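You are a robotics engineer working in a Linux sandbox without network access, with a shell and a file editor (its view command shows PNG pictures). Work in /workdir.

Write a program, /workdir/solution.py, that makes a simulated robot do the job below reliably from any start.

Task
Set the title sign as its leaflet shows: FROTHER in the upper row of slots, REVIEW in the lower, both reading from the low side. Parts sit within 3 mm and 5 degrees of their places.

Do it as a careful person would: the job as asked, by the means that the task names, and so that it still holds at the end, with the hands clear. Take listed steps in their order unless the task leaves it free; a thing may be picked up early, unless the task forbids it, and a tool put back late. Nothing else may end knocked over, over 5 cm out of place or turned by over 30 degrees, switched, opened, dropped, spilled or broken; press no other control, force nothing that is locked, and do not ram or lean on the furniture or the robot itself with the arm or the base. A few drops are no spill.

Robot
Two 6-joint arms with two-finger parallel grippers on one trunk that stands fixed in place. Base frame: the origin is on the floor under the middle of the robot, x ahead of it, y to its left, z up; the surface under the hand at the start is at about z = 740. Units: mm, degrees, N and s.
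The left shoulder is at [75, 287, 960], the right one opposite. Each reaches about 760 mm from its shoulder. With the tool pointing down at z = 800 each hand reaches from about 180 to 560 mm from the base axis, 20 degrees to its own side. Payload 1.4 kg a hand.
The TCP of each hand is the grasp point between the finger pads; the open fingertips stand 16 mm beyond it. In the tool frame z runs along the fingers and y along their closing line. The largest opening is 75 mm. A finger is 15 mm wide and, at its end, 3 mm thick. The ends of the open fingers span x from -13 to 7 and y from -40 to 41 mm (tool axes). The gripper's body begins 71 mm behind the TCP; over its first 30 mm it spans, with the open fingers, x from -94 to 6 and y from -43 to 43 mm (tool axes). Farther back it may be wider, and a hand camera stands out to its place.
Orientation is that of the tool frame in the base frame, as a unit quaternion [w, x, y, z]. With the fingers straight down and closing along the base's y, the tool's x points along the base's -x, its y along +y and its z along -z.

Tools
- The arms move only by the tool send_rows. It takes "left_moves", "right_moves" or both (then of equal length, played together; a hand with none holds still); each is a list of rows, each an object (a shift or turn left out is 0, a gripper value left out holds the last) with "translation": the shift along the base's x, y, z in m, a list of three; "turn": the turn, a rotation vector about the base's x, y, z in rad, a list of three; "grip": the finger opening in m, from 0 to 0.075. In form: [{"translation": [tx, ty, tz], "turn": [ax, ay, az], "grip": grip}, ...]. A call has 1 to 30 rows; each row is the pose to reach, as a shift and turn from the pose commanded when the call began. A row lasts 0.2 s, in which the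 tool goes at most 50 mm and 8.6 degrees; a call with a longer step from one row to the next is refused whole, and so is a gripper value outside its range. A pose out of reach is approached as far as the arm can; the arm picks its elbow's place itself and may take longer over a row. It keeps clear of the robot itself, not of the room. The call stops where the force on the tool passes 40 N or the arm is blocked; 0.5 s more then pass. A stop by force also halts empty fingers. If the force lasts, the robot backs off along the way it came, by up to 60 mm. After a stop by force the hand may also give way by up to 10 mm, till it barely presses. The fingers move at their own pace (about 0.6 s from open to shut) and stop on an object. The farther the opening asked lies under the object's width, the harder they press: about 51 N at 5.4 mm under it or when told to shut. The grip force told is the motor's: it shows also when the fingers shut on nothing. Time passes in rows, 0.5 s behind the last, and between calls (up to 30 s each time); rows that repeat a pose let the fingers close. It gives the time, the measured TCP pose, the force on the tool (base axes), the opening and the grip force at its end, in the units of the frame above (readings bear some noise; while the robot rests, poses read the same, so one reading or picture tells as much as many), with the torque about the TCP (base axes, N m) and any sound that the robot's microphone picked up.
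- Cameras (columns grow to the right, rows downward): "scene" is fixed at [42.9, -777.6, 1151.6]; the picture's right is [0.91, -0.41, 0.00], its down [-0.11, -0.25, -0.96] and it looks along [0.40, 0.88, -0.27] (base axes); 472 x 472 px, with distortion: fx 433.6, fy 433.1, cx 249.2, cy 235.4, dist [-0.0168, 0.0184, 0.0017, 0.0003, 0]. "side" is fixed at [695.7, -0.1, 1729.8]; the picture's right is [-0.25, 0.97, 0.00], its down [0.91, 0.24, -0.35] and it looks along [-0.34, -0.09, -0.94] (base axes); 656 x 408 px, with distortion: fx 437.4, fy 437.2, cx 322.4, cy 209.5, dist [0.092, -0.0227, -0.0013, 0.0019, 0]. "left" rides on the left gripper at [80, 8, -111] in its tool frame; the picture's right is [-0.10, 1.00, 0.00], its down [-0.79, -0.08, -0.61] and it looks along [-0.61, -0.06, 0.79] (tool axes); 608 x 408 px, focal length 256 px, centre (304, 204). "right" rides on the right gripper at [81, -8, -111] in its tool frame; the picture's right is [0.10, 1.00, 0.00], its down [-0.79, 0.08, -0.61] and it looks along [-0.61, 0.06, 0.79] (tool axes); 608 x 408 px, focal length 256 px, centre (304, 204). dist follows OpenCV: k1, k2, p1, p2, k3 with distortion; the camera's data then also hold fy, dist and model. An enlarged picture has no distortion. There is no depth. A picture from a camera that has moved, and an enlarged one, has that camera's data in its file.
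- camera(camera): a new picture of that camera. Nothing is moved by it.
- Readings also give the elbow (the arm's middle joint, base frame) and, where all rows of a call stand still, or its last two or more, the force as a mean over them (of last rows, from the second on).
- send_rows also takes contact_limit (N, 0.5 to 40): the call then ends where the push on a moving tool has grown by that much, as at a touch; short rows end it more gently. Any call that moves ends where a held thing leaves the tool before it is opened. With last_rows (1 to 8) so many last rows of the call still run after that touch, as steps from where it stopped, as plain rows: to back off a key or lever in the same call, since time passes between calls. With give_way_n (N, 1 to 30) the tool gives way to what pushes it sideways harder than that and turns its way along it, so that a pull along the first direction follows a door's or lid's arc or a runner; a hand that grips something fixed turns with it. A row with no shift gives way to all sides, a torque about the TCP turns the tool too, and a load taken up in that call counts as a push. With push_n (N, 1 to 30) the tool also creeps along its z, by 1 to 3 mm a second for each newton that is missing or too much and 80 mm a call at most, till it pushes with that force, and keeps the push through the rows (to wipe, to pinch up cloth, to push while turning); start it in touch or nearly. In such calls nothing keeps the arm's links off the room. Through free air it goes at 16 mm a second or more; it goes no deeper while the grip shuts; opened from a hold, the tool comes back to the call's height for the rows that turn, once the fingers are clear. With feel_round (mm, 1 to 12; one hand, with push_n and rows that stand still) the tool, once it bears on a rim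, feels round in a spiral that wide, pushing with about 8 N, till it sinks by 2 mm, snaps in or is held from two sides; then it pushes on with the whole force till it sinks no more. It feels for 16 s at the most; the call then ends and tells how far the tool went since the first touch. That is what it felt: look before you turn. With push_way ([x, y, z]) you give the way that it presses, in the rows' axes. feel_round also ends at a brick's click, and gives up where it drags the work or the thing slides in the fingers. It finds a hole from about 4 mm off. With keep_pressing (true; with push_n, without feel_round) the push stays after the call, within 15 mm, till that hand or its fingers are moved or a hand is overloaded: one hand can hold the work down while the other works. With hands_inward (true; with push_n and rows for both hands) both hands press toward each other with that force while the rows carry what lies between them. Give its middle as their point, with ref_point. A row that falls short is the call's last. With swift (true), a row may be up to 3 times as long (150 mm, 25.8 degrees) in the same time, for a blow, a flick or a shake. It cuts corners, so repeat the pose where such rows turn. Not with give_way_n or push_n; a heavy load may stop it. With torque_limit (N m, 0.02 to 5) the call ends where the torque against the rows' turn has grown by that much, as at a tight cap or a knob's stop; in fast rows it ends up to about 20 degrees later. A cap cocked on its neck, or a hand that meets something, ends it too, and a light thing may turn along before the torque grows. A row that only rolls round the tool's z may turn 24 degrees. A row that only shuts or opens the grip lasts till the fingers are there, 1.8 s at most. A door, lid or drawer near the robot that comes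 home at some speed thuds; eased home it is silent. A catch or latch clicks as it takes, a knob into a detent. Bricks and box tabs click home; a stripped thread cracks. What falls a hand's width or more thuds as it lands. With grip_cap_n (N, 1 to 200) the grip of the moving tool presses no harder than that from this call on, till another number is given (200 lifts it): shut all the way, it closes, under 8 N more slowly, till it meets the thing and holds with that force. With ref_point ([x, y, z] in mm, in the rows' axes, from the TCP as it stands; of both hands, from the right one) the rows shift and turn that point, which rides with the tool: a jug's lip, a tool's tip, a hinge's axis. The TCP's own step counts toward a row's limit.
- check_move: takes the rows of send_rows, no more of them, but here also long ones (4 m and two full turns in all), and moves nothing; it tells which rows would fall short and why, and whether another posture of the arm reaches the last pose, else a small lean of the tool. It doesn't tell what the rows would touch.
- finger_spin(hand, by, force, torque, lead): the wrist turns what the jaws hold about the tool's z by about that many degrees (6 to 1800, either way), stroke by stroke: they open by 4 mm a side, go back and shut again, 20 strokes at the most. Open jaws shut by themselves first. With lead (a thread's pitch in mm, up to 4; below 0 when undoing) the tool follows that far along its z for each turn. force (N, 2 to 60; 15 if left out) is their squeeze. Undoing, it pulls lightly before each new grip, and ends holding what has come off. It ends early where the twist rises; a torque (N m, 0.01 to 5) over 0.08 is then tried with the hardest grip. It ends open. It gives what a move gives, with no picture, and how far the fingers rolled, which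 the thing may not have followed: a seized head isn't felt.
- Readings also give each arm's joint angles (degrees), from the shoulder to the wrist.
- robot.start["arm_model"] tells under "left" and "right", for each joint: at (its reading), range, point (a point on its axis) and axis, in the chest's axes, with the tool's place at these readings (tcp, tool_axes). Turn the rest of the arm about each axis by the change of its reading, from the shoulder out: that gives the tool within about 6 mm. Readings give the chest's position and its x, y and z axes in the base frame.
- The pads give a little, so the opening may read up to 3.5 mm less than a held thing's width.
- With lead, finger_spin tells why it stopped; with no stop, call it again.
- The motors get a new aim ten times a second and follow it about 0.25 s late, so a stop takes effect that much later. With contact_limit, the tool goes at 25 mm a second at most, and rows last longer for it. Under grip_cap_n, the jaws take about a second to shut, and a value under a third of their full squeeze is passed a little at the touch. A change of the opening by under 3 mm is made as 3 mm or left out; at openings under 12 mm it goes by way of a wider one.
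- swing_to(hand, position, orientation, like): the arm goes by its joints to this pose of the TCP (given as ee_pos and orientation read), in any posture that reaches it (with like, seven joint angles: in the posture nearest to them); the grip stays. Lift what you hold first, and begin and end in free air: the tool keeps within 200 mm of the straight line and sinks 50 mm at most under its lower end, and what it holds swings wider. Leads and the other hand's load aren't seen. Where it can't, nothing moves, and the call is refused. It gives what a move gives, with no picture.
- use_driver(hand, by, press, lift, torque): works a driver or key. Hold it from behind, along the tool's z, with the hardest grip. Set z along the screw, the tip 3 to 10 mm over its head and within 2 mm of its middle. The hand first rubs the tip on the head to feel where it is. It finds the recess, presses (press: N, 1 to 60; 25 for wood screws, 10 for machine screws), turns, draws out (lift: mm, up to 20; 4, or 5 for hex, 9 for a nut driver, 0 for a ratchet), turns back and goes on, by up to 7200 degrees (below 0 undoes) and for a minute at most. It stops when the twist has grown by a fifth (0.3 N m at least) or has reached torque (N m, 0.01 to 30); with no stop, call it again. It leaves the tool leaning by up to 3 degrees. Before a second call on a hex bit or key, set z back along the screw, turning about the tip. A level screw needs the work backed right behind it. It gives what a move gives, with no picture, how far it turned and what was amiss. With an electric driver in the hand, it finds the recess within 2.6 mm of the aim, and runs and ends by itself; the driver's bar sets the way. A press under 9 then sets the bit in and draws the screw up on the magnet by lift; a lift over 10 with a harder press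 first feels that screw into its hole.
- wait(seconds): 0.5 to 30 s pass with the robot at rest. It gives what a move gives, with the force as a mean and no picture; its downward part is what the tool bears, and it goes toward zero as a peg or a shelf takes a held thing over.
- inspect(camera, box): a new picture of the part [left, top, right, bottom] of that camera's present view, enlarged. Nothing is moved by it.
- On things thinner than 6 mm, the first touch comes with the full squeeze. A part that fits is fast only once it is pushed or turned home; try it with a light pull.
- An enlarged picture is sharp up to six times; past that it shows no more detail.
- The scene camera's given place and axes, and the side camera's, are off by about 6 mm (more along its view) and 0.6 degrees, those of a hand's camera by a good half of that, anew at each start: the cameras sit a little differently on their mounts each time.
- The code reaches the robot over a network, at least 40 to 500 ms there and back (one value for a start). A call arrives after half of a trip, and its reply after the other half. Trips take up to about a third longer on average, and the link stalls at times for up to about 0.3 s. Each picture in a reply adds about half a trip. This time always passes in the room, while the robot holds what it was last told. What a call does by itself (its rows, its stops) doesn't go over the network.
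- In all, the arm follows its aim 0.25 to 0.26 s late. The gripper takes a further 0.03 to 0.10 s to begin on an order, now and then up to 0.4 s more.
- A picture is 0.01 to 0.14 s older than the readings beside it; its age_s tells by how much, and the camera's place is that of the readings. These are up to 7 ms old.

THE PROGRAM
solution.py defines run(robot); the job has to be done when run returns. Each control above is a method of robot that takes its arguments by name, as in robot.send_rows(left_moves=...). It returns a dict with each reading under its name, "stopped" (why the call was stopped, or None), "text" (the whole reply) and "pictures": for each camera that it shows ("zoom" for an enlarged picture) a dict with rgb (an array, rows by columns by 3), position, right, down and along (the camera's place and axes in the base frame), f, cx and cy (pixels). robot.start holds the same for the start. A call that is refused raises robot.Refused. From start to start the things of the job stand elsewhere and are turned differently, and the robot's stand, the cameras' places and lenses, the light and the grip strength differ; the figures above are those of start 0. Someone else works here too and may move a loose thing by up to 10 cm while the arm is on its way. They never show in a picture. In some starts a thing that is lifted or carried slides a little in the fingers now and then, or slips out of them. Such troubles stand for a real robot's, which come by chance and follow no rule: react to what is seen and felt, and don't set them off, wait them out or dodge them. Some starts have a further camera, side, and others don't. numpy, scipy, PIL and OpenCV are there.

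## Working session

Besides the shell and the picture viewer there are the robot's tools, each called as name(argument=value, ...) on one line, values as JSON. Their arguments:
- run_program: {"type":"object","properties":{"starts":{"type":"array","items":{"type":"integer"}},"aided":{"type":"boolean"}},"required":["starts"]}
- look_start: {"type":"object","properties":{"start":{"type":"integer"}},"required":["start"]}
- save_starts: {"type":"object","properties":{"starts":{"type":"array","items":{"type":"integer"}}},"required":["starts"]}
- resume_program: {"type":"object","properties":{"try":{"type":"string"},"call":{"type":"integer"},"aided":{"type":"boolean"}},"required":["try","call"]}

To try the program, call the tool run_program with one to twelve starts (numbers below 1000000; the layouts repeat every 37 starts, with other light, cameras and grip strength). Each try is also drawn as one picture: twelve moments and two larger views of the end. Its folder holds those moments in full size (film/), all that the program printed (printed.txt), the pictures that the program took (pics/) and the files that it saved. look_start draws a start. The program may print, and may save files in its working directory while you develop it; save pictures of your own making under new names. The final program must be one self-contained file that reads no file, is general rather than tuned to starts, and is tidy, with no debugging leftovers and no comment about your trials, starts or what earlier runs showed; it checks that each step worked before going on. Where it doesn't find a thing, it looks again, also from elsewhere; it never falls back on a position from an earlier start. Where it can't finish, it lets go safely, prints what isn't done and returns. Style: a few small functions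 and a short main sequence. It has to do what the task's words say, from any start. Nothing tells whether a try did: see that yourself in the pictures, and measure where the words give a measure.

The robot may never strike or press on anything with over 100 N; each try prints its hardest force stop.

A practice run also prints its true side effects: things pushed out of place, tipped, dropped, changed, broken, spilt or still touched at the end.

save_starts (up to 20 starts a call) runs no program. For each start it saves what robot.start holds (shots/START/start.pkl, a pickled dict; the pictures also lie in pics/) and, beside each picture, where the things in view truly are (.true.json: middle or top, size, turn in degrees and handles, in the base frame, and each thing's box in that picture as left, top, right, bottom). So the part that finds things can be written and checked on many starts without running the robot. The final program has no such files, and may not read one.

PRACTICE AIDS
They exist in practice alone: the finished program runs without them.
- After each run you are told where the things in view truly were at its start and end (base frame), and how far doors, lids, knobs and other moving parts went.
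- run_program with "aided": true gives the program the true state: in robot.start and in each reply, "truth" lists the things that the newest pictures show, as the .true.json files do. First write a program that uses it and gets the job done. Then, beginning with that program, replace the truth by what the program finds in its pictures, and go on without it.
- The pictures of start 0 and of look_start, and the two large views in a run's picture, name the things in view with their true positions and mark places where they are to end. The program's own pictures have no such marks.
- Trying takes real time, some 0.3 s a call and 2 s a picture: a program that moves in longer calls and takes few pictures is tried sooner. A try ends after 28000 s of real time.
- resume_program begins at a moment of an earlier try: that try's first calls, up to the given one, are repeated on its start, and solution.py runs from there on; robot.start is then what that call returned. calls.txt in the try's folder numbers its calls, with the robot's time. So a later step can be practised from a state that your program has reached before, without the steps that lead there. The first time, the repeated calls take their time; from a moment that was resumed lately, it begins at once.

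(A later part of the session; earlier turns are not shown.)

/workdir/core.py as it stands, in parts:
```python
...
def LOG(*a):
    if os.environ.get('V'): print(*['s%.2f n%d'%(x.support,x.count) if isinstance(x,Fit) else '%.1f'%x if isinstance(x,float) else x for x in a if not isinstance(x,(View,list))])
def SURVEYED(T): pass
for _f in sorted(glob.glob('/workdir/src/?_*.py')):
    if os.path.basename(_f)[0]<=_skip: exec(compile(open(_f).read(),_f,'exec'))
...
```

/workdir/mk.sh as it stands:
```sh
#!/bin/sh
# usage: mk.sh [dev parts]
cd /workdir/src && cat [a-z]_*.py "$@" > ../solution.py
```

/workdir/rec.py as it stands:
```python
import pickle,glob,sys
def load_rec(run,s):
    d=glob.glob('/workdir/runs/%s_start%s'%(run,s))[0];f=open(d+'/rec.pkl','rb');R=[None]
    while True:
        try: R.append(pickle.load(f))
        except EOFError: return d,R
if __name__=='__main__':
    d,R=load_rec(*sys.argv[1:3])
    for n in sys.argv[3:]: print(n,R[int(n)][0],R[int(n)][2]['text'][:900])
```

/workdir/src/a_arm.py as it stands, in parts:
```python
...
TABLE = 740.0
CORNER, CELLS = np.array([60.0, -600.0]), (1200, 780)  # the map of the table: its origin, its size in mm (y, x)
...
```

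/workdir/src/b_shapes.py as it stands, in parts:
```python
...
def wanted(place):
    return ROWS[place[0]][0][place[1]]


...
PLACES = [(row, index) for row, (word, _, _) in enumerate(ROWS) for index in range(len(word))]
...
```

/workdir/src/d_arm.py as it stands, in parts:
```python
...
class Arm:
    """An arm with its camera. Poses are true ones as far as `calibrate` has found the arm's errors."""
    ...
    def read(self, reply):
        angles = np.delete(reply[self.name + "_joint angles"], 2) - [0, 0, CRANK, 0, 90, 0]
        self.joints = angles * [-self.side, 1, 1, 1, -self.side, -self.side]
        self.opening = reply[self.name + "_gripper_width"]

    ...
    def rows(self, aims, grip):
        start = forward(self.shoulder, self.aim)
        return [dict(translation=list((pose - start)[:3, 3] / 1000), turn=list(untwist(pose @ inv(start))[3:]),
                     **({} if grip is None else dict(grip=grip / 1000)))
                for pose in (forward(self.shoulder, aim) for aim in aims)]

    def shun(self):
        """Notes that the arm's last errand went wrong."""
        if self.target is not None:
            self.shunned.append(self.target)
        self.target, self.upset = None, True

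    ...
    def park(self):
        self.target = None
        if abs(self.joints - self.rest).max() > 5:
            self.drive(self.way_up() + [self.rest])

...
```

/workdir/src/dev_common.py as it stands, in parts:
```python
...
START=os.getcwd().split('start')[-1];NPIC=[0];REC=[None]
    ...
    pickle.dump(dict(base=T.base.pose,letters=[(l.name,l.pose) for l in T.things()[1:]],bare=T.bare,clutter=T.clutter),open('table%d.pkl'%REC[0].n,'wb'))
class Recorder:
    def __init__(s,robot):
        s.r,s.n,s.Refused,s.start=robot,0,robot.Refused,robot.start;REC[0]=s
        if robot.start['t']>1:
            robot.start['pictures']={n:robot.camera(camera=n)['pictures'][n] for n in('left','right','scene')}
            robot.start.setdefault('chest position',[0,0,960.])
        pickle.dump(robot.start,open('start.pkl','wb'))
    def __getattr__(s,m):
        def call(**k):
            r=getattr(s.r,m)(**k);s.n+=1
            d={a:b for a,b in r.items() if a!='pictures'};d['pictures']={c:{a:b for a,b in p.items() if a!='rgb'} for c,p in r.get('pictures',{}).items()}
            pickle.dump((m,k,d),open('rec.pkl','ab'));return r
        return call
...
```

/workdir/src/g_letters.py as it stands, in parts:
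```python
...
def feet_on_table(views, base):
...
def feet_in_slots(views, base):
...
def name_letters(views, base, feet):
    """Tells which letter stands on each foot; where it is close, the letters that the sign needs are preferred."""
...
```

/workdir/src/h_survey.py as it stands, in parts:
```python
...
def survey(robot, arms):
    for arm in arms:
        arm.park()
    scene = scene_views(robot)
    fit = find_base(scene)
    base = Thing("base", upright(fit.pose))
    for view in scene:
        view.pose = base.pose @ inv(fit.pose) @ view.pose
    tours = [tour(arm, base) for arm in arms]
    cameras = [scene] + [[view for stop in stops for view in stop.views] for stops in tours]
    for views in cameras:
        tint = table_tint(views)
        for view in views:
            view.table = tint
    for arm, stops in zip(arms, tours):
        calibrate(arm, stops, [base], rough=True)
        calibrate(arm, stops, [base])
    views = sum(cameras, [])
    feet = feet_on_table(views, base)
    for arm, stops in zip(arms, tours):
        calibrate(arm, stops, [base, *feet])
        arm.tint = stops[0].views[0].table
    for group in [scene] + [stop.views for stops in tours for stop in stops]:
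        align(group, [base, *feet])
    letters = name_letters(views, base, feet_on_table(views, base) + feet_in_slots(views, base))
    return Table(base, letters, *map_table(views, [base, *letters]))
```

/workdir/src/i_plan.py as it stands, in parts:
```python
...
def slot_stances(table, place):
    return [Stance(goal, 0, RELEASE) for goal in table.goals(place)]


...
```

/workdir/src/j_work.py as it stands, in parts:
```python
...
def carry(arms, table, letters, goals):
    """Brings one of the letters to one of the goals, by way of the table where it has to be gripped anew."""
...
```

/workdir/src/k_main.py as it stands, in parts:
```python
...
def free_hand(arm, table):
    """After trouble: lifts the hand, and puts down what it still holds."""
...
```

```bash
cd /workdir; ls runs/023_start14/film | head -30; ls runs/023_start14/pics | tail -5; python - <<'E'
from rec import *
d,R=load_rec('023','14')
for n in range(len(R)-60,len(R)):
    t=R[n][2].get('truth')
    if t:
        for x in t:
            if x['name'].startswith('r letter') and x['centre'][2]<765: print(n,x)
E
```

```text
00_0s.png
01_25s.png
02_51s.png
03_107s.png
04_136s.png
05_212s.png
06_255s.png
07_356s.png
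08_445s.png
09_555s.png
10_696s.png
11_853s.png
555_zoom.png
557_zoom.json
557_zoom.png
558_zoom.json
558_zoom.png
458 {'name': 'r letter block', 'centre': [714.0, 7.0, 757.0], 'size': [35.0, 18.0, 62.0], 'yaw': -102.0, 'tilt': 93, 'foot_top_z': [738.0, 776.0]}
458 {'name': 'r letter block', 'centre': [529.0, 146.0, 757.0], 'size': [35.0, 18.0, 62.0], 'yaw': -104.0, 'tilt': 92, 'foot_top_z': [739.0, 776.0]}
459 {'name': 'r letter block', 'centre': [714.0, 7.0, 757.0], 'size': [35.0, 18.0, 62.0], 'yaw': -102.0, 'tilt': 93, 'foot_top_z': [738.0, 776.0]}
459 {'name': 'r letter block', 'centre': [529.0, 146.0, 757.0], 'size': [35.0, 18.0, 62.0], 'yaw': -104.0, 'tilt': 92, 'foot_top_z': [739.0, 776.0]}
460 {'name': 'r letter block', 'centre': [714.0, 7.0, 757.0], 'size': [35.0, 18.0, 62.0], 'yaw': -102.0, 'tilt': 93, 'foot_top_z': [738.0, 776.0]}
460 {'name': 'r letter block', 'centre': [529.0, 146.0, 757.0], 'size': [35.0, 18.0, 62.0], 'yaw': -104.0, 'tilt': 92, 'foot_top_z': [739.0, 776.0]}
461 {'name': 'r letter block', 'centre': [714.0, 7.0, 757.0], 'size': [35.0, 18.0, 62.0], 'yaw': -102.0, 'tilt': 93, 'foot_top_z': [738.0, 776.0]}
461 {'name': 'r letter block', 'centre': [529.0, 146.0, 757.0], 'size': [35.0, 18.0, 62.0], 'yaw': -104.0, 'tilt': 92, 'foot_top_z': [739.0, 776.0]}
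462 {'name': 'r letter block', 'centre': [714.0, 7.0, 757.0], 'size': [35.0, 18.0, 62.0], 'yaw': -102.0, 'tilt': 93, 'foot_top_z': [738.0, 776.0]}
462 {'name': 'r letter block', 'centre': [529.0, 146.0, 757.0], 'size': [35.0, 18.0, 62.0], 'yaw': -104.0, 'tilt': 92, 'foot_top_z': [739.0, 776.0]}
463 {'name': 'r letter block', 'centre': [714.0, 7.0, 757.0], 'size': [35.0, 18.0, 62.0], 'yaw': -102.0, 'tilt': 93, 'foot_top_z': [738.0, 776.0]}
463 {'name': 'r letter block', 'centre': [529.0, 146.0, 757.0], 'size': [35.0, 18.0, 62.0], 'yaw': -104.0, 'tilt': 92, 'foot_top_z': [739.0, 776.0]}
464 {'name': 'r letter block', 'centre': [714.0, 7.0, 757.0], 'size': [35.0, 18.0, 62.0], 'yaw': -102.0, 'tilt': 93, 'foot_top_z': [738.0, 776.0]}
464 {'name': 'r letter block', 'centre': [529.0, 146.0, 757.0], 'size': [35.0, 18.0, 62.0], 'yaw': -104.0, 'tilt': 92, 'foot_top_z': [739.0, 776.0]}
465 {'name': 'r letter block', 'centre': [714.0, 7.0, 757.0], 'size': [35.0, 18.0, 62.0], 'yaw': -102.0, 'tilt': 93, 'foot_top_z': [738.0, 776.0]}
465 {'name': 'r letter block', 'centre': [529.0, 146.0, 757.0], 'size': [35.0, 18.0, 62.0], 'yaw': -104.0, 'tilt': 92, 'foot_top_z': [739.0, 776.0]}
466 {'name': 'r letter block', 'centre': [714.0, 7.0, 757.0], 'size': [35.0, 18.0, 62.0], 'yaw': -102.0, 'tilt': 93, 'foot_top_z': [738.0, 776.0]}
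466 {'name': 'r letter block', 'centre': [529.0, 146.0, 757.0], 'size': [35.0, 18.0, 62.0], 'yaw': -104.0, 'tilt': 92, 'foot_top_z': [739.0, 776.0]}
467 {'name': 'r letter block', 'centre': [714.0, 7.0, 757.0], 'size': [35.0, 18.0, 62.0], 'yaw': -102.0, 'tilt': 93, 'foot_top_z': [738.0, 776.0]}
467 {'name': 'r letter block', 'centre': [529.0, 146.0, 757.0], 'size': [35.0, 18.0, 62.0], 'yaw': -104.0, 'tilt': 92, 'foot_top_z': [739.0, 776.0]}
468 {'name': 'r letter block', 'centre': [714.0, 7.0, 757.0], 'size': [35.0, 18.0, 62.0], 'yaw': -102.0, 'tilt': 93, 'foot_top_z': [738.0, 776.0]}
468 {'name': 'r letter block', 'centre': [529.0, 146.0, 757.0], 'size': [35.0, 18.0, 62.0], 'yaw': -104.0, 'tilt': 92, 'foot_top_z': [739.0, 776.0]}
469 {'name': 'r letter block', 'centre': [714.0, 7.0, 757.0], 'size': [35.0, 18.0, 62.0], 'yaw': -102.0, 'tilt': 93, 'foot_top_z': [738.0, 776.0]}
469 {'name': 'r letter block', 'centre': [529.0, 146.0, 757.0], 'size': [35.0, 18.0, 62.0], 'yaw': -104.0, 'tilt': 92, 'foot_top_z': [739.0, 776.0]}
470 {'name': 'r letter block', 'centre': [714.0, 7.0, 757.0], 'size': [35.0, 18.0, 62.0], 'yaw': -102.0, 'tilt': 93, 'foot_top_z': [738.0, 776.0]}
470 {'name': 'r letter block', 'centre': [529.0, 146.0, 757.0], 'size': [35.0, 18.0, 62.0], 'yaw': -104.0, 'tilt': 92, 'foot_top_z': [739.0, 776.0]}
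471 {'name': 'r letter block', 'centre': [714.0, 7.0, 757.0], 'size': [35.0, 18.0, 62.0], 'yaw': -102.0, 'tilt': 93, 'foot_top_z': [738.0, 776.0]}
471 {'name': 'r letter block', 'centre': [529.0, 146.0, 757.0], 'size': [35.0, 18.0, 62.0], 'yaw': -104.0, 'tilt': 92, 'foot_top_z': [739.0, 776.0]}
472 {'name': 'r letter block', 'centre': [714.0, 7.0, 757.0], 'size': [35.0, 18.0, 62.0], 'yaw': -102.0, 'tilt': 93, 'foot_top_z': [738.0, 776.0]}
472 {'name': 'r letter block', 'centre': [529.0, 146.0, 757.0], 'size': [35.0, 18.0, 62.0], 'yaw': -104.0, 'tilt': 92, 'foot_top_z': [739.0, 776.0]}
473 {'name': 'r letter block', 'centre': [714.0, 7.0, 757.0], 'size': [35.0, 18.0, 62.0], 'yaw': -102.0, 'tilt': 93, 'foot_top_z': [738.0, 776.0]}
473 {'name': 'r letter block', 'centre': [529.0, 146.0, 757.0], 'size': [35.0, 18.0, 62.0], 'yaw': -104.0, 'tilt': 92, 'foot_top_z': [739.0, 776.0]}
474 {'name': 'r letter block', 'centre': [714.0, 7.0, 757.0], 'size': [35.0, 18.0, 62.0], 'yaw': -102.0, 'tilt': 93, 'foot_top_z': [738.0, 776.0]}
474 {'name': 'r letter block', 'centre': [529.0, 146.0, 757.0], 'size': [35.0, 18.0, 62.0], 'yaw': -104.0, 'tilt': 92, 'foot_top_z': [739.0, 776.0]}
475 {'name': 'r letter block', 'centre': [714.0, 7.0, 757.0], 'size': [35.0, 18.0, 62.0], 'yaw': -102.0, 'tilt': 93, 'foot_top_z': [738.0, 776.0]}
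475 {'name': 'r letter block', 'centre': [529.0, 146.0, 757.0], 'size': [35.0, 18.0, 62.0], 'yaw': -104.0, 'tilt': 92, 'foot_top_z': [739.0, 776.0]}
476 {'name': 'r letter block', 'centre': [714.0, 7.0, 757.0], 'size': [35.0, 18.0, 62.0], 'yaw': -102.0, 'tilt': 93, 'foot_top_z': [738.0, 776.0]}
476 {'name': 'r letter block', 'centre': [529.0, 146.0, 757.0], 'size': [35.0, 18.0, 62.0], 'yaw': -104.0, 'tilt': 92, 'foot_top_z': [739.0, 776.0]}
477 {'name': 'r letter block', 'centre': [714.0, 7.0, 757.0], 'size': [35.0, 18.0, 62.0], 'yaw': -102.0, 'tilt': 93, 'foot_top_z': [738.0, 776.0]}
477 {'name': 'r letter block', 'centre': [529.0, 146.0, 757.0], 'size': [35.0, 18.0, 62.0], 'yaw': -104.0, 'tilt': 92, 'foot_top_z': [739.0, 776.0]}
478 {'name': 'r letter block', 'centre': [714.0, 7.0, 757.0], 'size': [35.0, 18.0, 62.0], 'yaw': -102.0, 'tilt': 93, 'foot_top_z': [738.0, 776.0]}
478 {'name': 'r letter block', 'centre': [529.0, 146.0, 757.0], 'size': [35.0, 18.0, 62.0], 'yaw': -104.0, 'tilt': 92, 'foot_top_z': [739.0, 776.0]}
479 {'name': 'r letter block', 'centre': [714.0, 7.0, 757.0], 'size': [35.0, 18.0, 62.0], 'yaw': -102.0, 'tilt': 93, 'foot_top_z': [738.0, 776.0]}
479 {'name': 'r letter block', 'centre': [529.0, 146.0, 757.0], 'size': [35.0, 18.0, 62.0], 'yaw': -104.0, 'tilt': 92, 'foot_top_z': [739.0, 776.0]}
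480 {'name': 'r letter block', 'centre': [714.0, 7.0, 757.0], 'size': [35.0, 18.0, 62.0], 'yaw': -102.0, 'tilt': 93, 'foot_top_z': [738.0, 776.0]}
480 {'name': 'r letter block', 'centre': [529.0, 146.0, 757.0], 'size': [35.0, 18.0, 62.0], 'yaw': -104.0, 'tilt': 92, 'foot_top_z': [739.0, 776.0]}
481 {'name': 'r letter block', 'centre': [714.0, 7.0, 757.0], 'size': [35.0, 18.0, 62.0], 'yaw': -102.0, 'tilt': 93, 'foot_top_z': [738.0, 776.0]}
481 {'name': 'r letter block', 'centre': [529.0, 146.0, 757.0], 'size': [35.0, 18.0, 62.0], 'yaw': -104.0, 'tilt': 92, 'foot_top_z': [739.0, 776.0]}
482 {'name': 'r letter block', 'centre': [714.0, 7.0, 757.0], 'size': [35.0, 18.0, 62.0], 'yaw': -102.0, 'tilt': 93, 'foot_top_z': [738.0, 776.0]}
482 {'name': 'r letter block', 'centre': [529.0, 146.0, 757.0], 'size': [35.0, 18.0, 62.0], 'yaw': -104.0, 'tilt': 92, 'foot_top_z': [739.0, 776.0]}
483 {'name': 'r letter block', 'centre': [714.0, 7.0, 757.0], 'size': [35.0, 18.0, 62.0], 'yaw': -102.0, 'tilt': 93, 'foot_top_z': [738.0, 776.0]}
483 {'name': 'r letter block', 'centre': [529.0, 146.0, 757.0], 'size': [35.0, 18.0, 62.0], 'yaw': -104.0, 'tilt': 92, 'foot_top_z': [739.0, 776.0]}
484 {'name': 'r letter block', 'centre': [714.0, 7.0, 757.0], 'size': [35.0, 18.0, 62.0], 'yaw': -102.0, 'tilt': 93, 'foot_top_z': [738.0, 776.0]}
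484 {'name': 'r letter block', 'centre': [529.0, 146.0, 757.0], 'size': [35.0, 18.0, 62.0], 'yaw': -104.0, 'tilt': 92, 'foot_top_z': [739.0, 776.0]}
485 {'name': 'r letter block', 'centre': [714.0, 7.0, 757.0], 'size': [35.0, 18.0, 62.0], 'yaw': -102.0, 'tilt': 93, 'foot_top_z': [738.0, 776.0]}
485 {'name': 'r letter block', 'centre': [529.0, 146.0, 757.0], 'size': [35.0, 18.0, 62.0], 'yaw': -104.0, 'tilt': 92, 'foot_top_z': [739.0, 776.0]}
486 {'name': 'r letter block', 'centre': [714.0, 7.0, 757.0], 'size': [35.0, 18.0, 62.0], 'yaw': -102.0, 'tilt': 93, 'foot_top_z': [738.0, 776.0]}
486 {'name': 'r letter block', 'centre': [529.0, 146.0, 757.0], 'size': [35.0, 18.0, 62.0], 'yaw': -104.0, 'tilt': 92, 'foot_top_z': [739.0, 776.0]}
487 {'name': 'r letter block', 'centre': [714.0, 7.0, 757.0], 'size': [35.0, 18.0, 62.0], 'yaw': -102.0, 'tilt': 93, 'foot_top_z': [738.0, 776.0]}
487 {'name': 'r letter block', 'centre': [529.0, 146.0, 757.0], 'size': [35.0, 18.0, 62.0], 'yaw': -104.0, 'tilt': 92, 'foot_top_z': [739.0, 776.0]}
488 {'name': 'r letter block', 'centre': [714.0, 7.0, 757.0], 'size': [35.0, 18.0, 62.0], 'yaw': -102.0, 'tilt': 93, 'foot_top_z': [738.0, 776.0]}
488 {'name': 'r letter block', 'centre': [529.0, 146.0, 757.0], 'size': [35.0, 18.0, 62.0], 'yaw': -104.0, 'tilt': 92, 'foot_top_z': [739.0, 776.0]}
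489 {'name': 'r letter block', 'centre': [714.0, 7.0, 757.0], 'size': [35.0, 18.0, 62.0], 'yaw': -102.0, 'tilt': 93, 'foot_top_z': [738.0, 776.0]}
489 {'name': 'r letter block', 'centre': [529.0, 146.0, 757.0], 'size': [35.0, 18.0, 62.0], 'yaw': -104.0, 'tilt': 92, 'foot_top_z': [739.0, 776.0]}
490 {'name': 'r letter block', 'centre': [714.0, 7.0, 757.0], 'size': [35.0, 18.0, 62.0], 'yaw': -102.0, 'tilt': 93, 'foot_top_z': [738.0, 776.0]}
490 {'name': 'r letter block', 'centre': [529.0, 146.0, 757.0], 'size': [35.0, 18.0, 62.0], 'yaw': -104.0, 'tilt': 92, 'foot_top_z': [739.0, 776.0]}
491 {'name': 'r letter block', 'centre': [714.0, 7.0, 757.0], 'size': [35.0, 18.0, 62.0], 'yaw': -102.0, 'tilt': 93, 'foot_top_z': [738.0, 776.0]}
491 {'name': 'r letter block', 'centre': [529.0, 146.0, 757.0], 'size': [35.0, 18.0, 62.0], 'yaw': -104.0, 'tilt': 92, 'foot_top_z': [739.0, 776.0]}
492 {'name': 'r letter block', 'centre': [714.0, 7.0, 757.0], 'size': [35.0, 18.0, 62.0], 'yaw': -102.0, 'tilt': 93, 'foot_top_z': [738.0, 776.0]}
492 {'name': 'r letter block', 'centre': [529.0, 146.0, 757.0], 'size': [35.0, 18.0, 62.0], 'yaw': -104.0, 'tilt': 92, 'foot_top_z': [739.0, 776.0]}
493 {'name': 'r letter block', 'centre': [714.0, 7.0, 757.0], 'size': [35.0, 18.0, 62.0], 'yaw': -102.0, 'tilt': 93, 'foot_top_z': [738.0, 776.0]}
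493 {'name': 'r letter block', 'centre': [529.0, 146.0, 757.0], 'size': [35.0, 18.0, 62.0], 'yaw': -104.0, 'tilt': 92, 'foot_top_z': [739.0, 776.0]}
494 {'name': 'r letter block', 'centre': [714.0, 7.0, 757.0], 'size': [35.0, 18.0, 62.0], 'yaw': -102.0, 'tilt': 93, 'foot_top_z': [738.0, 776.0]}
494 {'name': 'r letter block', 'centre': [529.0, 146.0, 757.0], 'size': [35.0, 18.0, 62.0], 'yaw': -104.0, 'tilt': 92, 'foot_top_z': [739.0, 776.0]}
495 {'name': 'r letter block', 'centre': [714.0, 7.0, 757.0], 'size': [35.0, 18.0, 62.0], 'yaw': -102.0, 'tilt': 93, 'foot_top_z': [738.0, 776.0]}
495 {'name': 'r letter block', 'centre': [529.0, 146.0, 757.0], 'size': [35.0, 18.0, 62.0], 'yaw': -104.0, 'tilt': 92, 'foot_top_z': [739.0, 776.0]}
496 {'name': 'r letter block', 'centre': [714.0, 7.0, 757.0], 'size': [35.0, 18.0, 62.0], 'yaw': -102.0, 'tilt': 93, 'foot_top_z': [738.0, 776.0]}
496 {'name': 'r letter block', 'centre': [529.0, 146.0, 757.0], 'size': [35.0, 18.0, 62.0], 'yaw': -104.0, 'tilt': 92, 'foot_top_z': [739.0, 776.0]}
497 {'name': 'r letter block', 'centre': [714.0, 7.0, 757.0], 'size': [35.0, 18.0, 62.0], 'yaw': -102.0, 'tilt': 93, 'foot_top_z': [738.0, 776.0]}
497 {'name': 'r letter block', 'centre': [529.0, 146.0, 757.0], 'size': [35.0, 18.0, 62.0], 'yaw': -104.0, 'tilt': 92, 'foot_top_z': [739.0, 776.0]}
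498 {'name': 'r letter block', 'centre': [714.0, 7.0, 757.0], 'size': [35.0, 18.0, 62.0], 'yaw': -102.0, 'tilt': 93, 'foot_top_z': [738.0, 776.0]}
498 {'name': 'r letter block', 'centre': [529.0, 146.0, 757.0], 'size': [35.0, 18.0, 62.0], 'yaw': -104.0, 'tilt': 92, 'foot_top_z': [739.0, 776.0]}
499 {'name': 'r letter block', 'centre': [714.0, 7.0, 757.0], 'size': [35.0, 18.0, 62.0], 'yaw': -102.0, 'tilt': 93, 'foot_top_z': [738.0, 776.0]}
499 {'name': 'r letter block', 'centre': [529.0, 146.0, 757.0], 'size': [35.0, 18.0, 62.0], 'yaw': -104.0, 'tilt': 92, 'foot_top_z': [739.0, 776.0]}
500 {'name': 'r letter block', 'centre': [714.0, 7.0, 757.0], 'size': [35.0, 18.0, 62.0], 'yaw': -102.0, 'tilt': 93, 'foot_top_z': [738.0, 776.0]}
500 {'name': 'r letter block', 'centre': [529.0, 146.0, 757.0], 'size': [35.0, 18.0, 62.0], 'yaw': -104.0, 'tilt': 92, 'foot_top_z': [739.0, 776.0]}
501 {'name': 'r letter block', 'centre': [714.0, 7.0, 757.0], 'size': [35.0, 18.0, 62.0], 'yaw': -102.0, 'tilt': 93, 'foot_top_z': [738.0, 776.0]}
501 {'name': 'r letter block', 'centre': [529.0, 146.0, 757.0], 'size': [35.0, 18.0, 62.0], 'yaw': -104.0, 'tilt': 92, 'foot_top_z': [739.0, 776.0]}
502 {'name': 'r letter block', 'centre': [714.0, 7.0, 757.0], 'size': [35.0, 18.0, 62.0], 'yaw': -102.0, 'tilt': 93, 'foot_top_z': [738.0, 776.0]}
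502 {'name': 'r letter block', 'centre': [529.0, 146.0, 757.0], 'size': [35.0, 18.0, 62.0], 'yaw': -104.0, 'tilt': 92, 'foot_top_z': [739.0, 776.0]}
503 {'name': 'r letter block', 'centre': [714.0, 7.0, 757.0], 'size': [35.0, 18.0, 62.0], 'yaw': -102.0, 'tilt': 93, 'foot_top_z': [738.0, 776.0]}
503 {'name': 'r letter block', 'centre': [529.0, 146.0, 757.0], 'size': [35.0, 18.0, 62.0], 'yaw': -104.0, 'tilt': 92, 'foot_top_z': [739.0, 776.0]}
504 {'name': 'r letter block', 'centre': [714.0, 7.0, 757.0], 'size': [35.0, 18.0, 62.0], 'yaw': -102.0, 'tilt': 93, 'foot_top_z': [738.0, 776.0]}
504 {'name': 'r letter block', 'centre': [529.0, 146.0, 757.0], 'size': [35.0, 18.0, 62.0], 'yaw': -104.0, 'tilt': 92, 'foot_top_z': [739.0, 776.0]}
505 {'name': 'r letter block', 'centre': [714.0, 7.0, 757.0], 'size': [35.0, 18.0, 62.0], 'yaw': -102.0, 'tilt': 93, 'foot_top_z': [738.0, 776.0]}
505 {'name': 'r letter block', 'centre': [529.0, 146.0, 757.0], 'size': [35.0, 18.0, 62.0], 'yaw': -104.0, 'tilt': 92, 'foot_top_z': [739.0, 776.0]}
506 {'name': 'r letter block', 'centre': [714.0, 7.0, 757.0], 'size': [35.0, 18.0, 62.0], 'yaw': -102.0, 'tilt': 93, 'foot_top_z': [738.0, 776.0]}
506 {'name': 'r letter block', 'centre': [529.0, 146.0, 757.0], 'size': [35.0, 18.0, 62.0], 'yaw': -104.0, 'tilt': 92, 'foot_top_z': [739.0, 776.0]}
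507 {'name': 'r letter block', 'centre': [714.0, 7.0, 757.0], 'size': [35.0, 18.0, 62.0], 'yaw': -102.0, 'tilt': 93, 'foot_top_z': [738.0, 776.0]}
507 {'name': 'r letter block', 'centre': [529.0, 146.0, 757.0], 'size': [35.0, 18.0, 62.0], 'yaw': -104.0, 'tilt': 92, 'foot_top_z': [739.0, 776.0]}
508 {'name': 'r letter block', 'centre': [714.0, 7.0, 757.0], 'size': [35.0, 18.0, 62.0], 'yaw': -102.0, 'tilt': 93, 'foot_top_z': [738.0, 776.0]}
508 {'name': 'r letter block', 'centre': [529.0, 146.0, 757.0], 'size': [35.0, 18.0, 62.0], 'yaw': -104.0, 'tilt': 92, 'foot_top_z': [739.0, 776.0]}
509 {'name': 'r letter block', 'centre': [714.0, 7.0, 757.0], 'size': [35.0, 18.0, 62.0], 'yaw': -102.0, 'tilt': 93, 'foot_top_z': [738.0, 776.0]}
509 {'name': 'r letter block', 'centre': [529.0, 146.0, 757.0], 'size': [35.0, 18.0, 62.0], 'yaw': -104.0, 'tilt': 92, 'foot_top_z': [739.0, 776.0]}
510 {'name': 'r letter block', 'centre': [714.0, 7.0, 757.0], 'size': [35.0, 18.0, 62.0], 'yaw': -102.0, 'tilt': 93, 'foot_top_z': [738.0, 776.0]}
510 {'name': 'r letter block', 'centre': [529.0, 146.0, 757.0], 'size': [35.0, 18.0, 62.0], 'yaw': -104.0, 'tilt': 92, 'foot_top_z': [739.0, 776.0]}
511 {'name': 'r letter block', 'centre': [714.0, 7.0, 757.0], 'size': [35.0, 18.0, 62.0], 'yaw': -102.0, 'tilt': 93, 'foot_top_z': [738.0, 776.0]}
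511 {'name': 'r letter block', 'centre': [529.0, 146.0, 757.0], 'size': [35.0, 18.0, 62.0], 'yaw': -104.0, 'tilt': 92, 'foot_top_z': [739.0, 776.0]}
512 {'name': 'r letter block', 'centre': [714.0, 7.0, 757.0], 'size': [35.0, 18.0, 62.0], 'yaw': -102.0, 'tilt': 93, 'foot_top_z': [738.0, 776.0]}
512 {'name': 'r letter block', 'centre': [529.0, 146.0, 757.0], 'size': [35.0, 18.0, 62.0], 'yaw': -104.0, 'tilt': 92, 'foot_top_z': [739.0, 776.0]}
513 {'name': 'r letter block', 'centre': [714.0, 7.0, 757.0], 'size': [35.0, 18.0, 62.0], 'yaw': -102.0, 'tilt': 93, 'foot_top_z': [738.0, 776.0]}
513 {'name': 'r letter block', 'centre': [529.0, 146.0, 757.0], 'size': [35.0, 18.0, 62.0], 'yaw': -104.0, 'tilt': 92, 'foot_top_z': [739.0, 776.0]}
514 {'name': 'r letter block', 'centre': [714.0, 7.0, 757.0], 'size': [35.0, 18.0, 62.0], 'yaw': -102.0, 'tilt': 93, 'foot_top_z': [738.0, 776.0]}
514 {'name': 'r letter block', 'centre': [529.0, 146.0, 757.0], 'size': [35.0, 18.0, 62.0], 'yaw': -104.0, 'tilt': 92, 'foot_top_z': [739.0, 776.0]}
515 {'name': 'r letter block', 'centre': [714.0, 7.0, 757.0], 'size': [35.0, 18.0, 62.0], 'yaw': -102.0, 'tilt': 93, 'foot_top_z': [738.0, 776.0]}
515 {'name': 'r letter block', 'centre': [529.0, 146.0, 757.0], 'size': [35.0, 18.0, 62.0], 'yaw': -104.0, 'tilt': 92, 'foot_top_z': [739.0, 776.0]}
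516 {'name': 'r letter block', 'centre': [714.0, 7.0, 757.0], 'size': [35.0, 18.0, 62.0], 'yaw': -102.0, 'tilt': 93, 'foot_top_z': [738.0, 776.0]}
516 {'name': 'r letter block', 'centre': [529.0, 146.0, 757.0], 'size': [35.0, 18.0, 62.0], 'yaw': -104.0, 'tilt': 92, 'foot_top_z': [739.0, 776.0]}
517 {'name': 'r letter block', 'centre': [714.0, 7.0, 757.0], 'size': [35.0, 18.0, 62.0], 'yaw': -102.0, 'tilt': 93, 'foot_top_z': [738.0, 776.0]}
517 {'name': 'r letter block', 'centre': [529.0, 146.0, 757.0], 'size': [35.0, 18.0, 62.0], 'yaw': -104.0, 'tilt': 92, 'foot_top_z': [739.0, 776.0]}
```

```bash
cd /workdir; python - <<'E'
import cv2,numpy as np
a=[cv2.imread(f'runs/023_start{s}/film.png') for s in (7,14)]
print([x.shape for x in a])
h=a[0].shape[0]
cv2.imwrite('v/a.jpg',np.vstack([x[int(h*.5):] for x in a]),[1,88])
E
```

```text
[(1000, 1280, 3), (1000, 1280, 3)]
```

View /workdir/v/a.jpg

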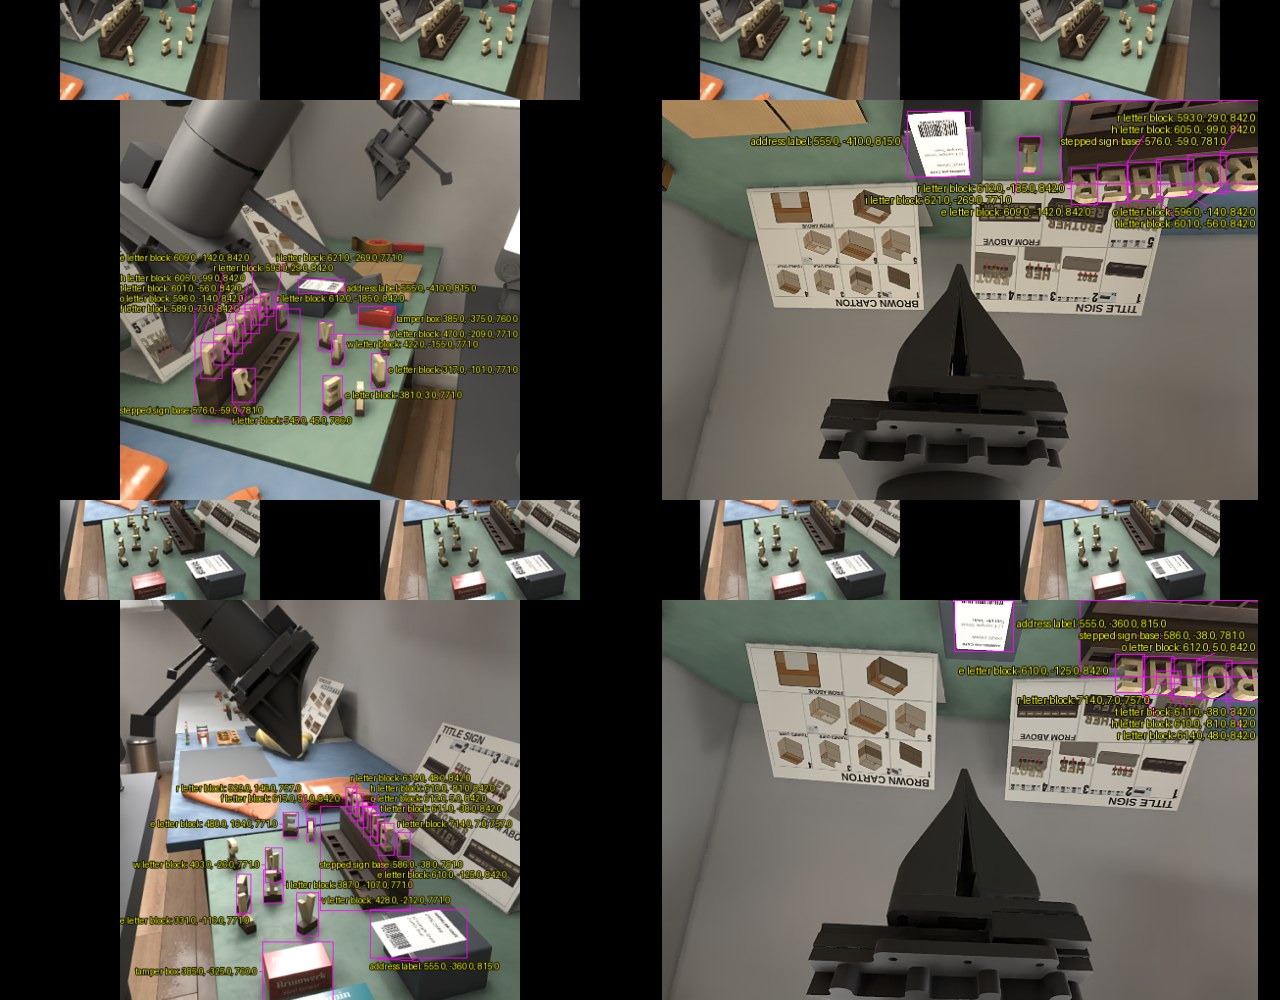

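```bash
cd /workdir; cp -r src bak/src4; python - <<'E'
p='src/h_survey.py';s=open(p).read()
s=s.replace('''    letters = name_letters(views, base, feet_on_table(views, base) + feet_in_slots(views, base))
''','''    VIEWS(views, base) #DBG
    letters = name_letters(views, base, feet_on_table(views, base) + feet_in_slots(views, base))
''')
open(p,'w').write(s)
p='src/dev_common.py';s=open(p).read()
s=s.replace('class Recorder:','''def VIEWS(views,base):
    pickle.dump((base.pose,[dict(png=cv2.imencode('.png',v.rgb)[1],pose=v.pose,f=v.focal,c=v.centre,hand=v.hand,table=v.table) for v in views]),open('views%d.pkl'%REC[0].n,'wb'))
HOOK=[None]
class Recorder:''')
s=s.replace('''            r=getattr(s.r,m)(**k);s.n+=1
''','''            r=HOOK[0](s.r,m,k) if HOOK[0] else getattr(s.r,m)(**k)
            s.n+=1
''')
open(p,'w').write(s)
p='core.py';s=open(p).read()
s=s.replace('def SURVEYED(T): pass','def SURVEYED(T): pass\ndef VIEWS(*a): pass')
open(p,'w').write(s)
E
cat > src/dev_drop.py <<'E'
RNG=np.random.default_rng(int(START));DROP=[None]
def drop_hook(arms):
    def hook(r,m,k):
        held=[a for a in arms if a.held and a.name+'_moves' in k]
        if m!='send_rows' or not held or DROP[0] is None: return getattr(r,m)(**k)
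        a=held[0];rows=k[a.name+'_moves']
        if DROP[0]>=len(rows): DROP[0]-=len(rows);return r.send_rows(**k)
        n=DROP[0];DROP[0]=None;rows=rows[:n+3]
        for x in rows[n:]: x['grip']=(a.opening+7)/1000
        r.send_rows(**{a.name+'_moves':rows})
        o=r.send_rows(**{a.name+'_moves':[dict(grip=0.0)]*4})
        LOG('DROPPED',a.held,o[a.name+'_ee_pos'],o[a.name+'_gripper_width'])
        o['stopped']='fake slip';return o
    return hook
def dev(robot):
    arms=[Arm(robot,n) for n in('left','right')];HOOK[0]=drop_hook(arms)
    table=survey(robot,arms);SURVEYED(table)
    for place in PLACES:
        DROP[0]=int(RNG.choice([RNG.integers(1,5),RNG.integers(6,22),RNG.integers(14,48)])) if RNG.random()<0.6 else None
        try: carry(arms,table,[l for l in table.loose if l.name==wanted(place)],slot_stances(table,place))
        except Trouble as e:
            LOG('TROUBLE',e);DROP[0]=None
            for a in arms:
                if a.target is not None: a.shun();free_hand(a,table)
            seen=[]
            for a in arms:
                seen+=robot.camera(camera=a.name).get('truth',[]);a.park()
            for t in seen+robot.camera(camera='scene').get('truth',[]):
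                if 'letter' in t['name'] and t.get('tilt',0)>10:
                    cv2.circle(table.clutter,(int(t['centre'][0]-CORNER[0]),int(t['centre'][1]-CORNER[1])),42,int(t['centre'][2]-TABLE+25),-1)
    SURVEYED(survey(robot,arms))
E
./mk.sh dev_common.py dev_drop.py
```

```text
(no output)
```

run_program(starts=[3,9,18,22,13], aided=true)

```text
start 3: the program ran to its end; ended at 502 s after 296 calls; force stops 0; side effects: none; picture: runs/024_start3/film.png
truly, at the start (base frame, mm): stepped sign base middle [557.0, -93.0, 781.0], turned -91.0 degrees; f letter block middle [466.0, -186.0, 771.0], turned 57.0 degrees; r letter block middle [418.0, 71.0, 771.0], turned -72.0 degrees; o letter block middle [421.0, -128.0, 771.0], turned -118.0 degrees; t letter block middle [483.0, 124.0, 771.0], turned 41.0 degrees; h letter block middle [372.0, -173.0, 771.0], turned 118.0 degrees; e letter block middle [271.0, 77.0, 771.0], turned 19.0 degrees; r letter block middle [513.0, -306.0, 771.0], turned 147.0 degrees; r letter block middle [325.0, -251.0, 771.0], turned 80.0 degrees; e letter block middle [318.0, -93.0, 771.0], turned -111.0 degrees; v letter block middle [642.0, -58.0, 771.0], turned -78.0 degrees; i letter block middle [352.0, 99.0, 771.0], turned -124.0 degrees; e letter block middle [369.0, -302.0, 771.0], turned -178.0 degrees; w letter block middle [399.0, -39.0, 771.0], turned 99.0 degrees; orange t-shirt middle [310.0, 445.0, 749.0], its own corners (two of the hem, then the upper outer ends) [[338.0, 460.0, 748.0], [416.0, 539.0, 755.0], [390.0, 220.0, 741.0], [411.0, 512.0, 748.0]], the middle of its top edge [434.0, 475.0, 742.0], 46% lying open; l letter block middle [280.0, -230.0, 771.0], turned -71.0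 degrees
truly, at the end (base frame, mm): stepped sign base middle [557.0, -93.0, 781.0], turned -91.0 degrees; f letter block middle [346.0, -201.0, 748.0], turned 68.0 degrees; r letter block middle [366.0, 53.0, 748.0], turned -73.0 degrees; o letter block middle [436.0, -111.0, 771.0], turned -153.0 degrees; t letter block middle [453.0, -72.0, 748.0], turned 36.0 degrees; h letter block middle [655.0, -206.0, 748.0], turned -107.0 degrees; e letter block middle [581.0, -180.0, 842.0], turned -91.0 degrees; r letter block middle [425.0, -216.0, 757.0], turned -33.0 degrees; r letter block middle [580.0, -223.0, 842.0], turned -91.0 degrees; e letter block middle [319.0, 8.0, 748.0], turned 26.0 degrees; v letter block middle [530.0, -102.0, 769.0], turned 96.0 degrees; i letter block middle [548.0, -111.0, 807.0], turned -93.0 degrees; e letter block middle [465.0, 165.0, 748.0], turned 156.0 degrees; w letter block middle [349.0, -163.0, 748.0], turned 175.0 degrees; address label middle [505.0, -410.0, 815.0], turned -90.0 degrees; tamper box middle [335.0, -375.0, 760.0], turned 0.0 degrees

start 9: the program ran to its end; ended at 625 s after 313 calls; force stops 0; side effects: none; picture: runs/024_start9/film.png
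truly, at the start (base frame, mm): stepped sign base middle [567.0, -90.0, 781.0], turned -88.0 degrees; f letter block middle [370.0, -217.0, 771.0], turned 144.0 degrees; r letter block middle [362.0, -16.0, 771.0], turned 33.0 degrees; o letter block middle [367.0, 61.0, 771.0], turned 31.0 degrees; t letter block middle [424.0, -161.0, 771.0], turned 137.0 degrees; h letter block middle [616.0, 163.0, 771.0], turned 61.0 degrees; e letter block middle [426.0, -84.0, 771.0], turned -13.0 degrees; r letter block middle [477.0, -5.0, 771.0], turned -171.0 degrees; r letter block middle [457.0, -235.0, 771.0], turned -118.0 degrees; e letter block middle [476.0, 136.0, 771.0], turned -44.0 degrees; v letter block middle [293.0, -265.0, 771.0], turned -178.0 degrees; i letter block middle [368.0, -147.0, 771.0], turned -41.0 degrees; e letter block middle [412.0, 180.0, 771.0], turned 8.0 degrees; w letter block middle [274.0, -27.0, 771.0], turned 105.0 degrees; l letter block middle [280.0, -180.0, 771.0], turned -71.0 degrees; p letter block middle [280.0, 45.0, 771.0], turned -75.0 degrees
truly, at the end (base frame, mm): stepped sign base middle [566.0, -90.0, 781.0], turned -88.0 degrees; f letter block middle [586.0, 39.0, 842.0], turned -88.0 degrees; r letter block middle [469.0, -128.0, 748.0], turned -131.0 degrees; o letter block middle [590.0, -46.0, 842.0], turned -88.0 degrees; t letter block middle [592.0, -90.0, 842.0], turned 92.0 degrees; h letter block middle [593.0, -132.0, 842.0], turned -88.0 degrees; e letter block middle [595.0, -176.0, 842.0], turned -88.0 degrees; r letter block middle [588.0, -4.0, 842.0], turned -88.0 degrees; r letter block middle [589.0, -214.0, 853.0], turned -90.0 degrees; e letter block middle [537.0, -28.0, 782.0],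 turned -87.0 degrees; v letter block middle [538.0, -70.0, 782.0], turned -86.0 degrees; i letter block middle [331.0, -189.0, 748.0], turned -41.0 degrees; e letter block middle [542.0, -156.0, 782.0], turned -87.0 degrees; w letter block middle [544.0, -199.0, 782.0], turned 92.0 degrees; address label middle [505.0, -360.0, 815.0], turned -90.0 degrees; tamper box middle [335.0, -325.0, 760.0], turned 0.0 degrees

start 18: the program ran to its end; ended at 612 s after 321 calls; force stops 0; side effects: none; picture: runs/024_start18/film.png
truly, at the start (base frame, mm): stepped sign base middle [609.0, -211.0, 781.0], turned -80.0 degrees; f letter block middle [313.0, 24.0, 771.0], turned 50.0 degrees; r letter block middle [468.0, -194.0, 771.0], turned 50.0 degrees; o letter block middle [571.0, 12.0, 771.0], turned -156.0 degrees; t letter block middle [353.0, -242.0, 771.0], turned 96.0 degrees; h letter block middle [477.0, -31.0, 771.0], turned 172.0 degrees; e letter block middle [472.0, -250.0, 771.0], turned -104.0 degrees; r letter block middle [379.0, -73.0, 771.0], turned 82.0 degrees; r letter block middle [322.0, -32.0, 771.0], turned 173.0 degrees; e letter block middle [459.0, -133.0, 771.0], turned 31.0 degrees; v letter block middle [481.0, -414.0, 771.0], turned -13.0 degrees; i letter block middle [410.0, -325.0, 771.0], turned 70.0 degrees; e letter block middle [408.0, -224.0, 771.0], turned 41.0 degrees; w letter block middle [378.0, -13.0, 771.0], turned 55.0 degrees; l letter block middle [330.0, -330.0, 771.0], turned -71.0 degrees; p letter block middle [330.0, -105.0, 771.0], turned -75.0 degrees
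truly, at the end (base frame, mm): stepped sign base middle [609.0, -211.0, 781.0], turned -80.0 degrees; f letter block middle [307.0, 19.0, 771.0], turned 50.0 degrees; r letter block middle [656.0, -334.0, 842.0], turned -79.0 degrees; o letter block middle [625.0, -165.0, 842.0], turned -80.0 degrees; t letter block middle [402.0, -387.0, 748.0], turned -164.0 degrees; h letter block middle [513.0, -314.0, 771.0], turned -1.0 degrees; e letter block middle [649.0, -292.0, 842.0], turned -80.0 degrees; r letter block middle [334.0, -62.0, 748.0], turned 89.0 degrees; r letter block middle [416.0, -119.0, 748.0], turned -75.0 degrees; e letter block middle [571.0, -153.0, 782.0], turned -80.0 degrees; v letter block middle [579.0, -195.0, 782.0], turned 100.0 degrees; i letter block middle [515.0, -250.0, 771.0], turned -2.0 degrees; e letter block middle [408.0, -221.0, 771.0], turned 40.0 degrees; w letter block middle [521.0, 24.0, 748.0], turned 18.0 degrees; l letter block middle [330.0, -330.0, 771.0], turned -71.0 degrees; orange t-shirt middle [360.0, 345.0, 749.0], its own corners (two of the hem, then the upper outer ends) [[388.0, 360.0, 748.0], [466.0, 439.0, 755.0], [440.0, 120.0, 741.0], [461.0, 412.0, 748.0]], the middle of its top edge [484.0, 375.0, 742.0], 46% lying open

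start 22: the program ran to its end; ended at 639 s after 295 calls; force stops 0; side effects: ts l14 tipped; ts l14 was pushed out of place; picture: runs/024_start22/film.png
truly, at the start (base frame, mm): stepped sign base middle [565.0, -54.0, 781.0], turned -87.0 degrees; f letter block middle [510.0, -276.0, 771.0], turned -96.0 degrees; r letter block middle [356.0, -13.0, 771.0], turned -82.0 degrees; o letter block middle [473.0, -232.0, 771.0], turned 175.0 degrees; t letter block middle [407.0, -169.0, 771.0], turned 13.0 degrees; h letter block middle [428.0, -94.0, 771.0], turned 169.0 degrees; e letter block middle [475.0, -37.0, 771.0], turned 146.0 degrees; r letter block middle [345.0, 56.0, 771.0], turned -94.0 degrees; r letter block middle [397.0, 109.0, 771.0], turned -172.0 degrees; e letter block middle [417.0, 42.0, 771.0], turned -114.0 degrees; v letter block middle [461.0, -152.0, 771.0], turned -69.0 degrees; i letter block middle [319.0, -290.0, 771.0], turned 88.0 degrees; e letter block middle [346.0, -174.0, 771.0], turned 129.0 degrees; w letter block middle [362.0, -85.0, 771.0], turned -56.0 degrees; p letter block middle [280.0, -5.0, 771.0], turned -75.0 degrees; capsule sleeve middle [345.0, -465.0, 760.0], turned 0.0 degrees
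truly, at the end (base frame, mm): stepped sign base middle [565.0, -54.0, 781.0], turned -87.0 degrees; f letter block middle [422.0, -302.0, 757.0], turned -153.0 degrees; r letter block middle [533.0, 46.0, 786.0], turned -87.0 degrees; o letter block middle [660.0, -11.0, 748.0], turned -3.0 degrees; t letter block middle [590.0, -53.0, 842.0], turned -87.0 degrees; h letter block middle [460.0, -135.0, 771.0], turned 162.0 degrees; e letter block middle [463.0, -2.0, 771.0], turned -158.0 degrees; r letter block middle [439.0, -86.0, 748.0], turned -108.0 degrees; r letter block middle [586.0, 33.0, 842.0], turned -88.0 degrees; e letter block middle [383.0, -39.0, 757.0], turned 70.0 degrees; v letter block middle [428.0, -165.0, 771.0], turned -137.0 degrees; i letter block middle [539.0, -77.0, 782.0], turned 92.0 degrees; e letter block middle [290.0, -174.0, 748.0], turned 116.0 degrees; w letter block middle [374.0, -91.0, 766.0], turned -34.0 degrees; address label middle [505.0, -410.0, 815.0], turned -90.0 degrees; tamper box middle [335.0, -375.0, 760.0], turned 0.0 degrees

start 13: the program ran to its end; ended at 514 s after 271 calls; force stops 0; side effects: none; picture: runs/024_start13/film.png
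truly, at the start (base frame, mm): stepped sign base middle [490.0, -30.0, 781.0], turned -90.0 degrees; f letter block middle [263.0, 155.0, 771.0], turned -177.0 degrees; r letter block middle [376.0, 33.0, 771.0], turned 115.0 degrees; o letter block middle [319.0, 154.0, 771.0], turned 127.0 degrees; t letter block middle [208.0, -9.0, 771.0], turned -111.0 degrees; h letter block middle [260.0, 113.0, 771.0], turned -172.0 degrees; e letter block middle [369.0, 160.0, 771.0], turned 108.0 degrees; r letter block middle [331.0, -139.0, 771.0], turned -103.0 degrees; r letter block middle [404.0, -99.0, 771.0], turned 113.0 degrees; e letter block middle [277.0, -65.0, 771.0], turned 159.0 degrees; v letter block middle [596.0, 40.0, 771.0], turned -70.0 degrees; i letter block middle [296.0, -198.0, 771.0], turned -157.0 degrees; e letter block middle [591.0, -49.0, 771.0], turned 24.0 degrees; w letter block middle [352.0, -40.0, 771.0], turned -108.0 degrees; p letter block middle [230.0, 45.0, 771.0], turned -75.0 degrees; l letter block middle [230.0, -180.0, 771.0], turned -71.0 degrees
truly, at the end (base frame, mm): stepped sign base middle [490.0, -30.0, 781.0], turned -90.0 degrees; f letter block middle [515.0, 99.0, 842.0], turned -90.0 degrees; r letter block middle [324.0, 106.0, 748.0], turned -154.0 degrees; o letter block middle [515.0, 13.0, 842.0], turned 91.0 degrees; t letter block middle [208.0, -9.0, 771.0], turned -111.0 degrees; h letter block middle [259.0, 112.0, 771.0], turned -172.0 degrees; e letter block middle [249.0, -98.0, 748.0], turned -17.0 degrees; r letter block middle [515.0, 56.0, 842.0], turned -89.0 degrees; r letter block middle [297.0, -122.0, 748.0], turned 67.0 degrees; e letter block middle [428.0, -45.0, 762.0],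 turned -73.0 degrees; v letter block middle [450.0, -12.0, 783.0], turned -75.0 degrees; i letter block middle [296.0, -198.0, 771.0], turned -157.0 degrees; e letter block middle [345.0, -117.0, 748.0], turned -165.0 degrees; w letter block middle [417.0, -227.0, 771.0], turned 176.0 degrees; address label middle [455.0, -360.0, 815.0], turned -90.0 degrees; label feeder middle [481.0, -360.0, 777.0], turned -90.0 degrees
```

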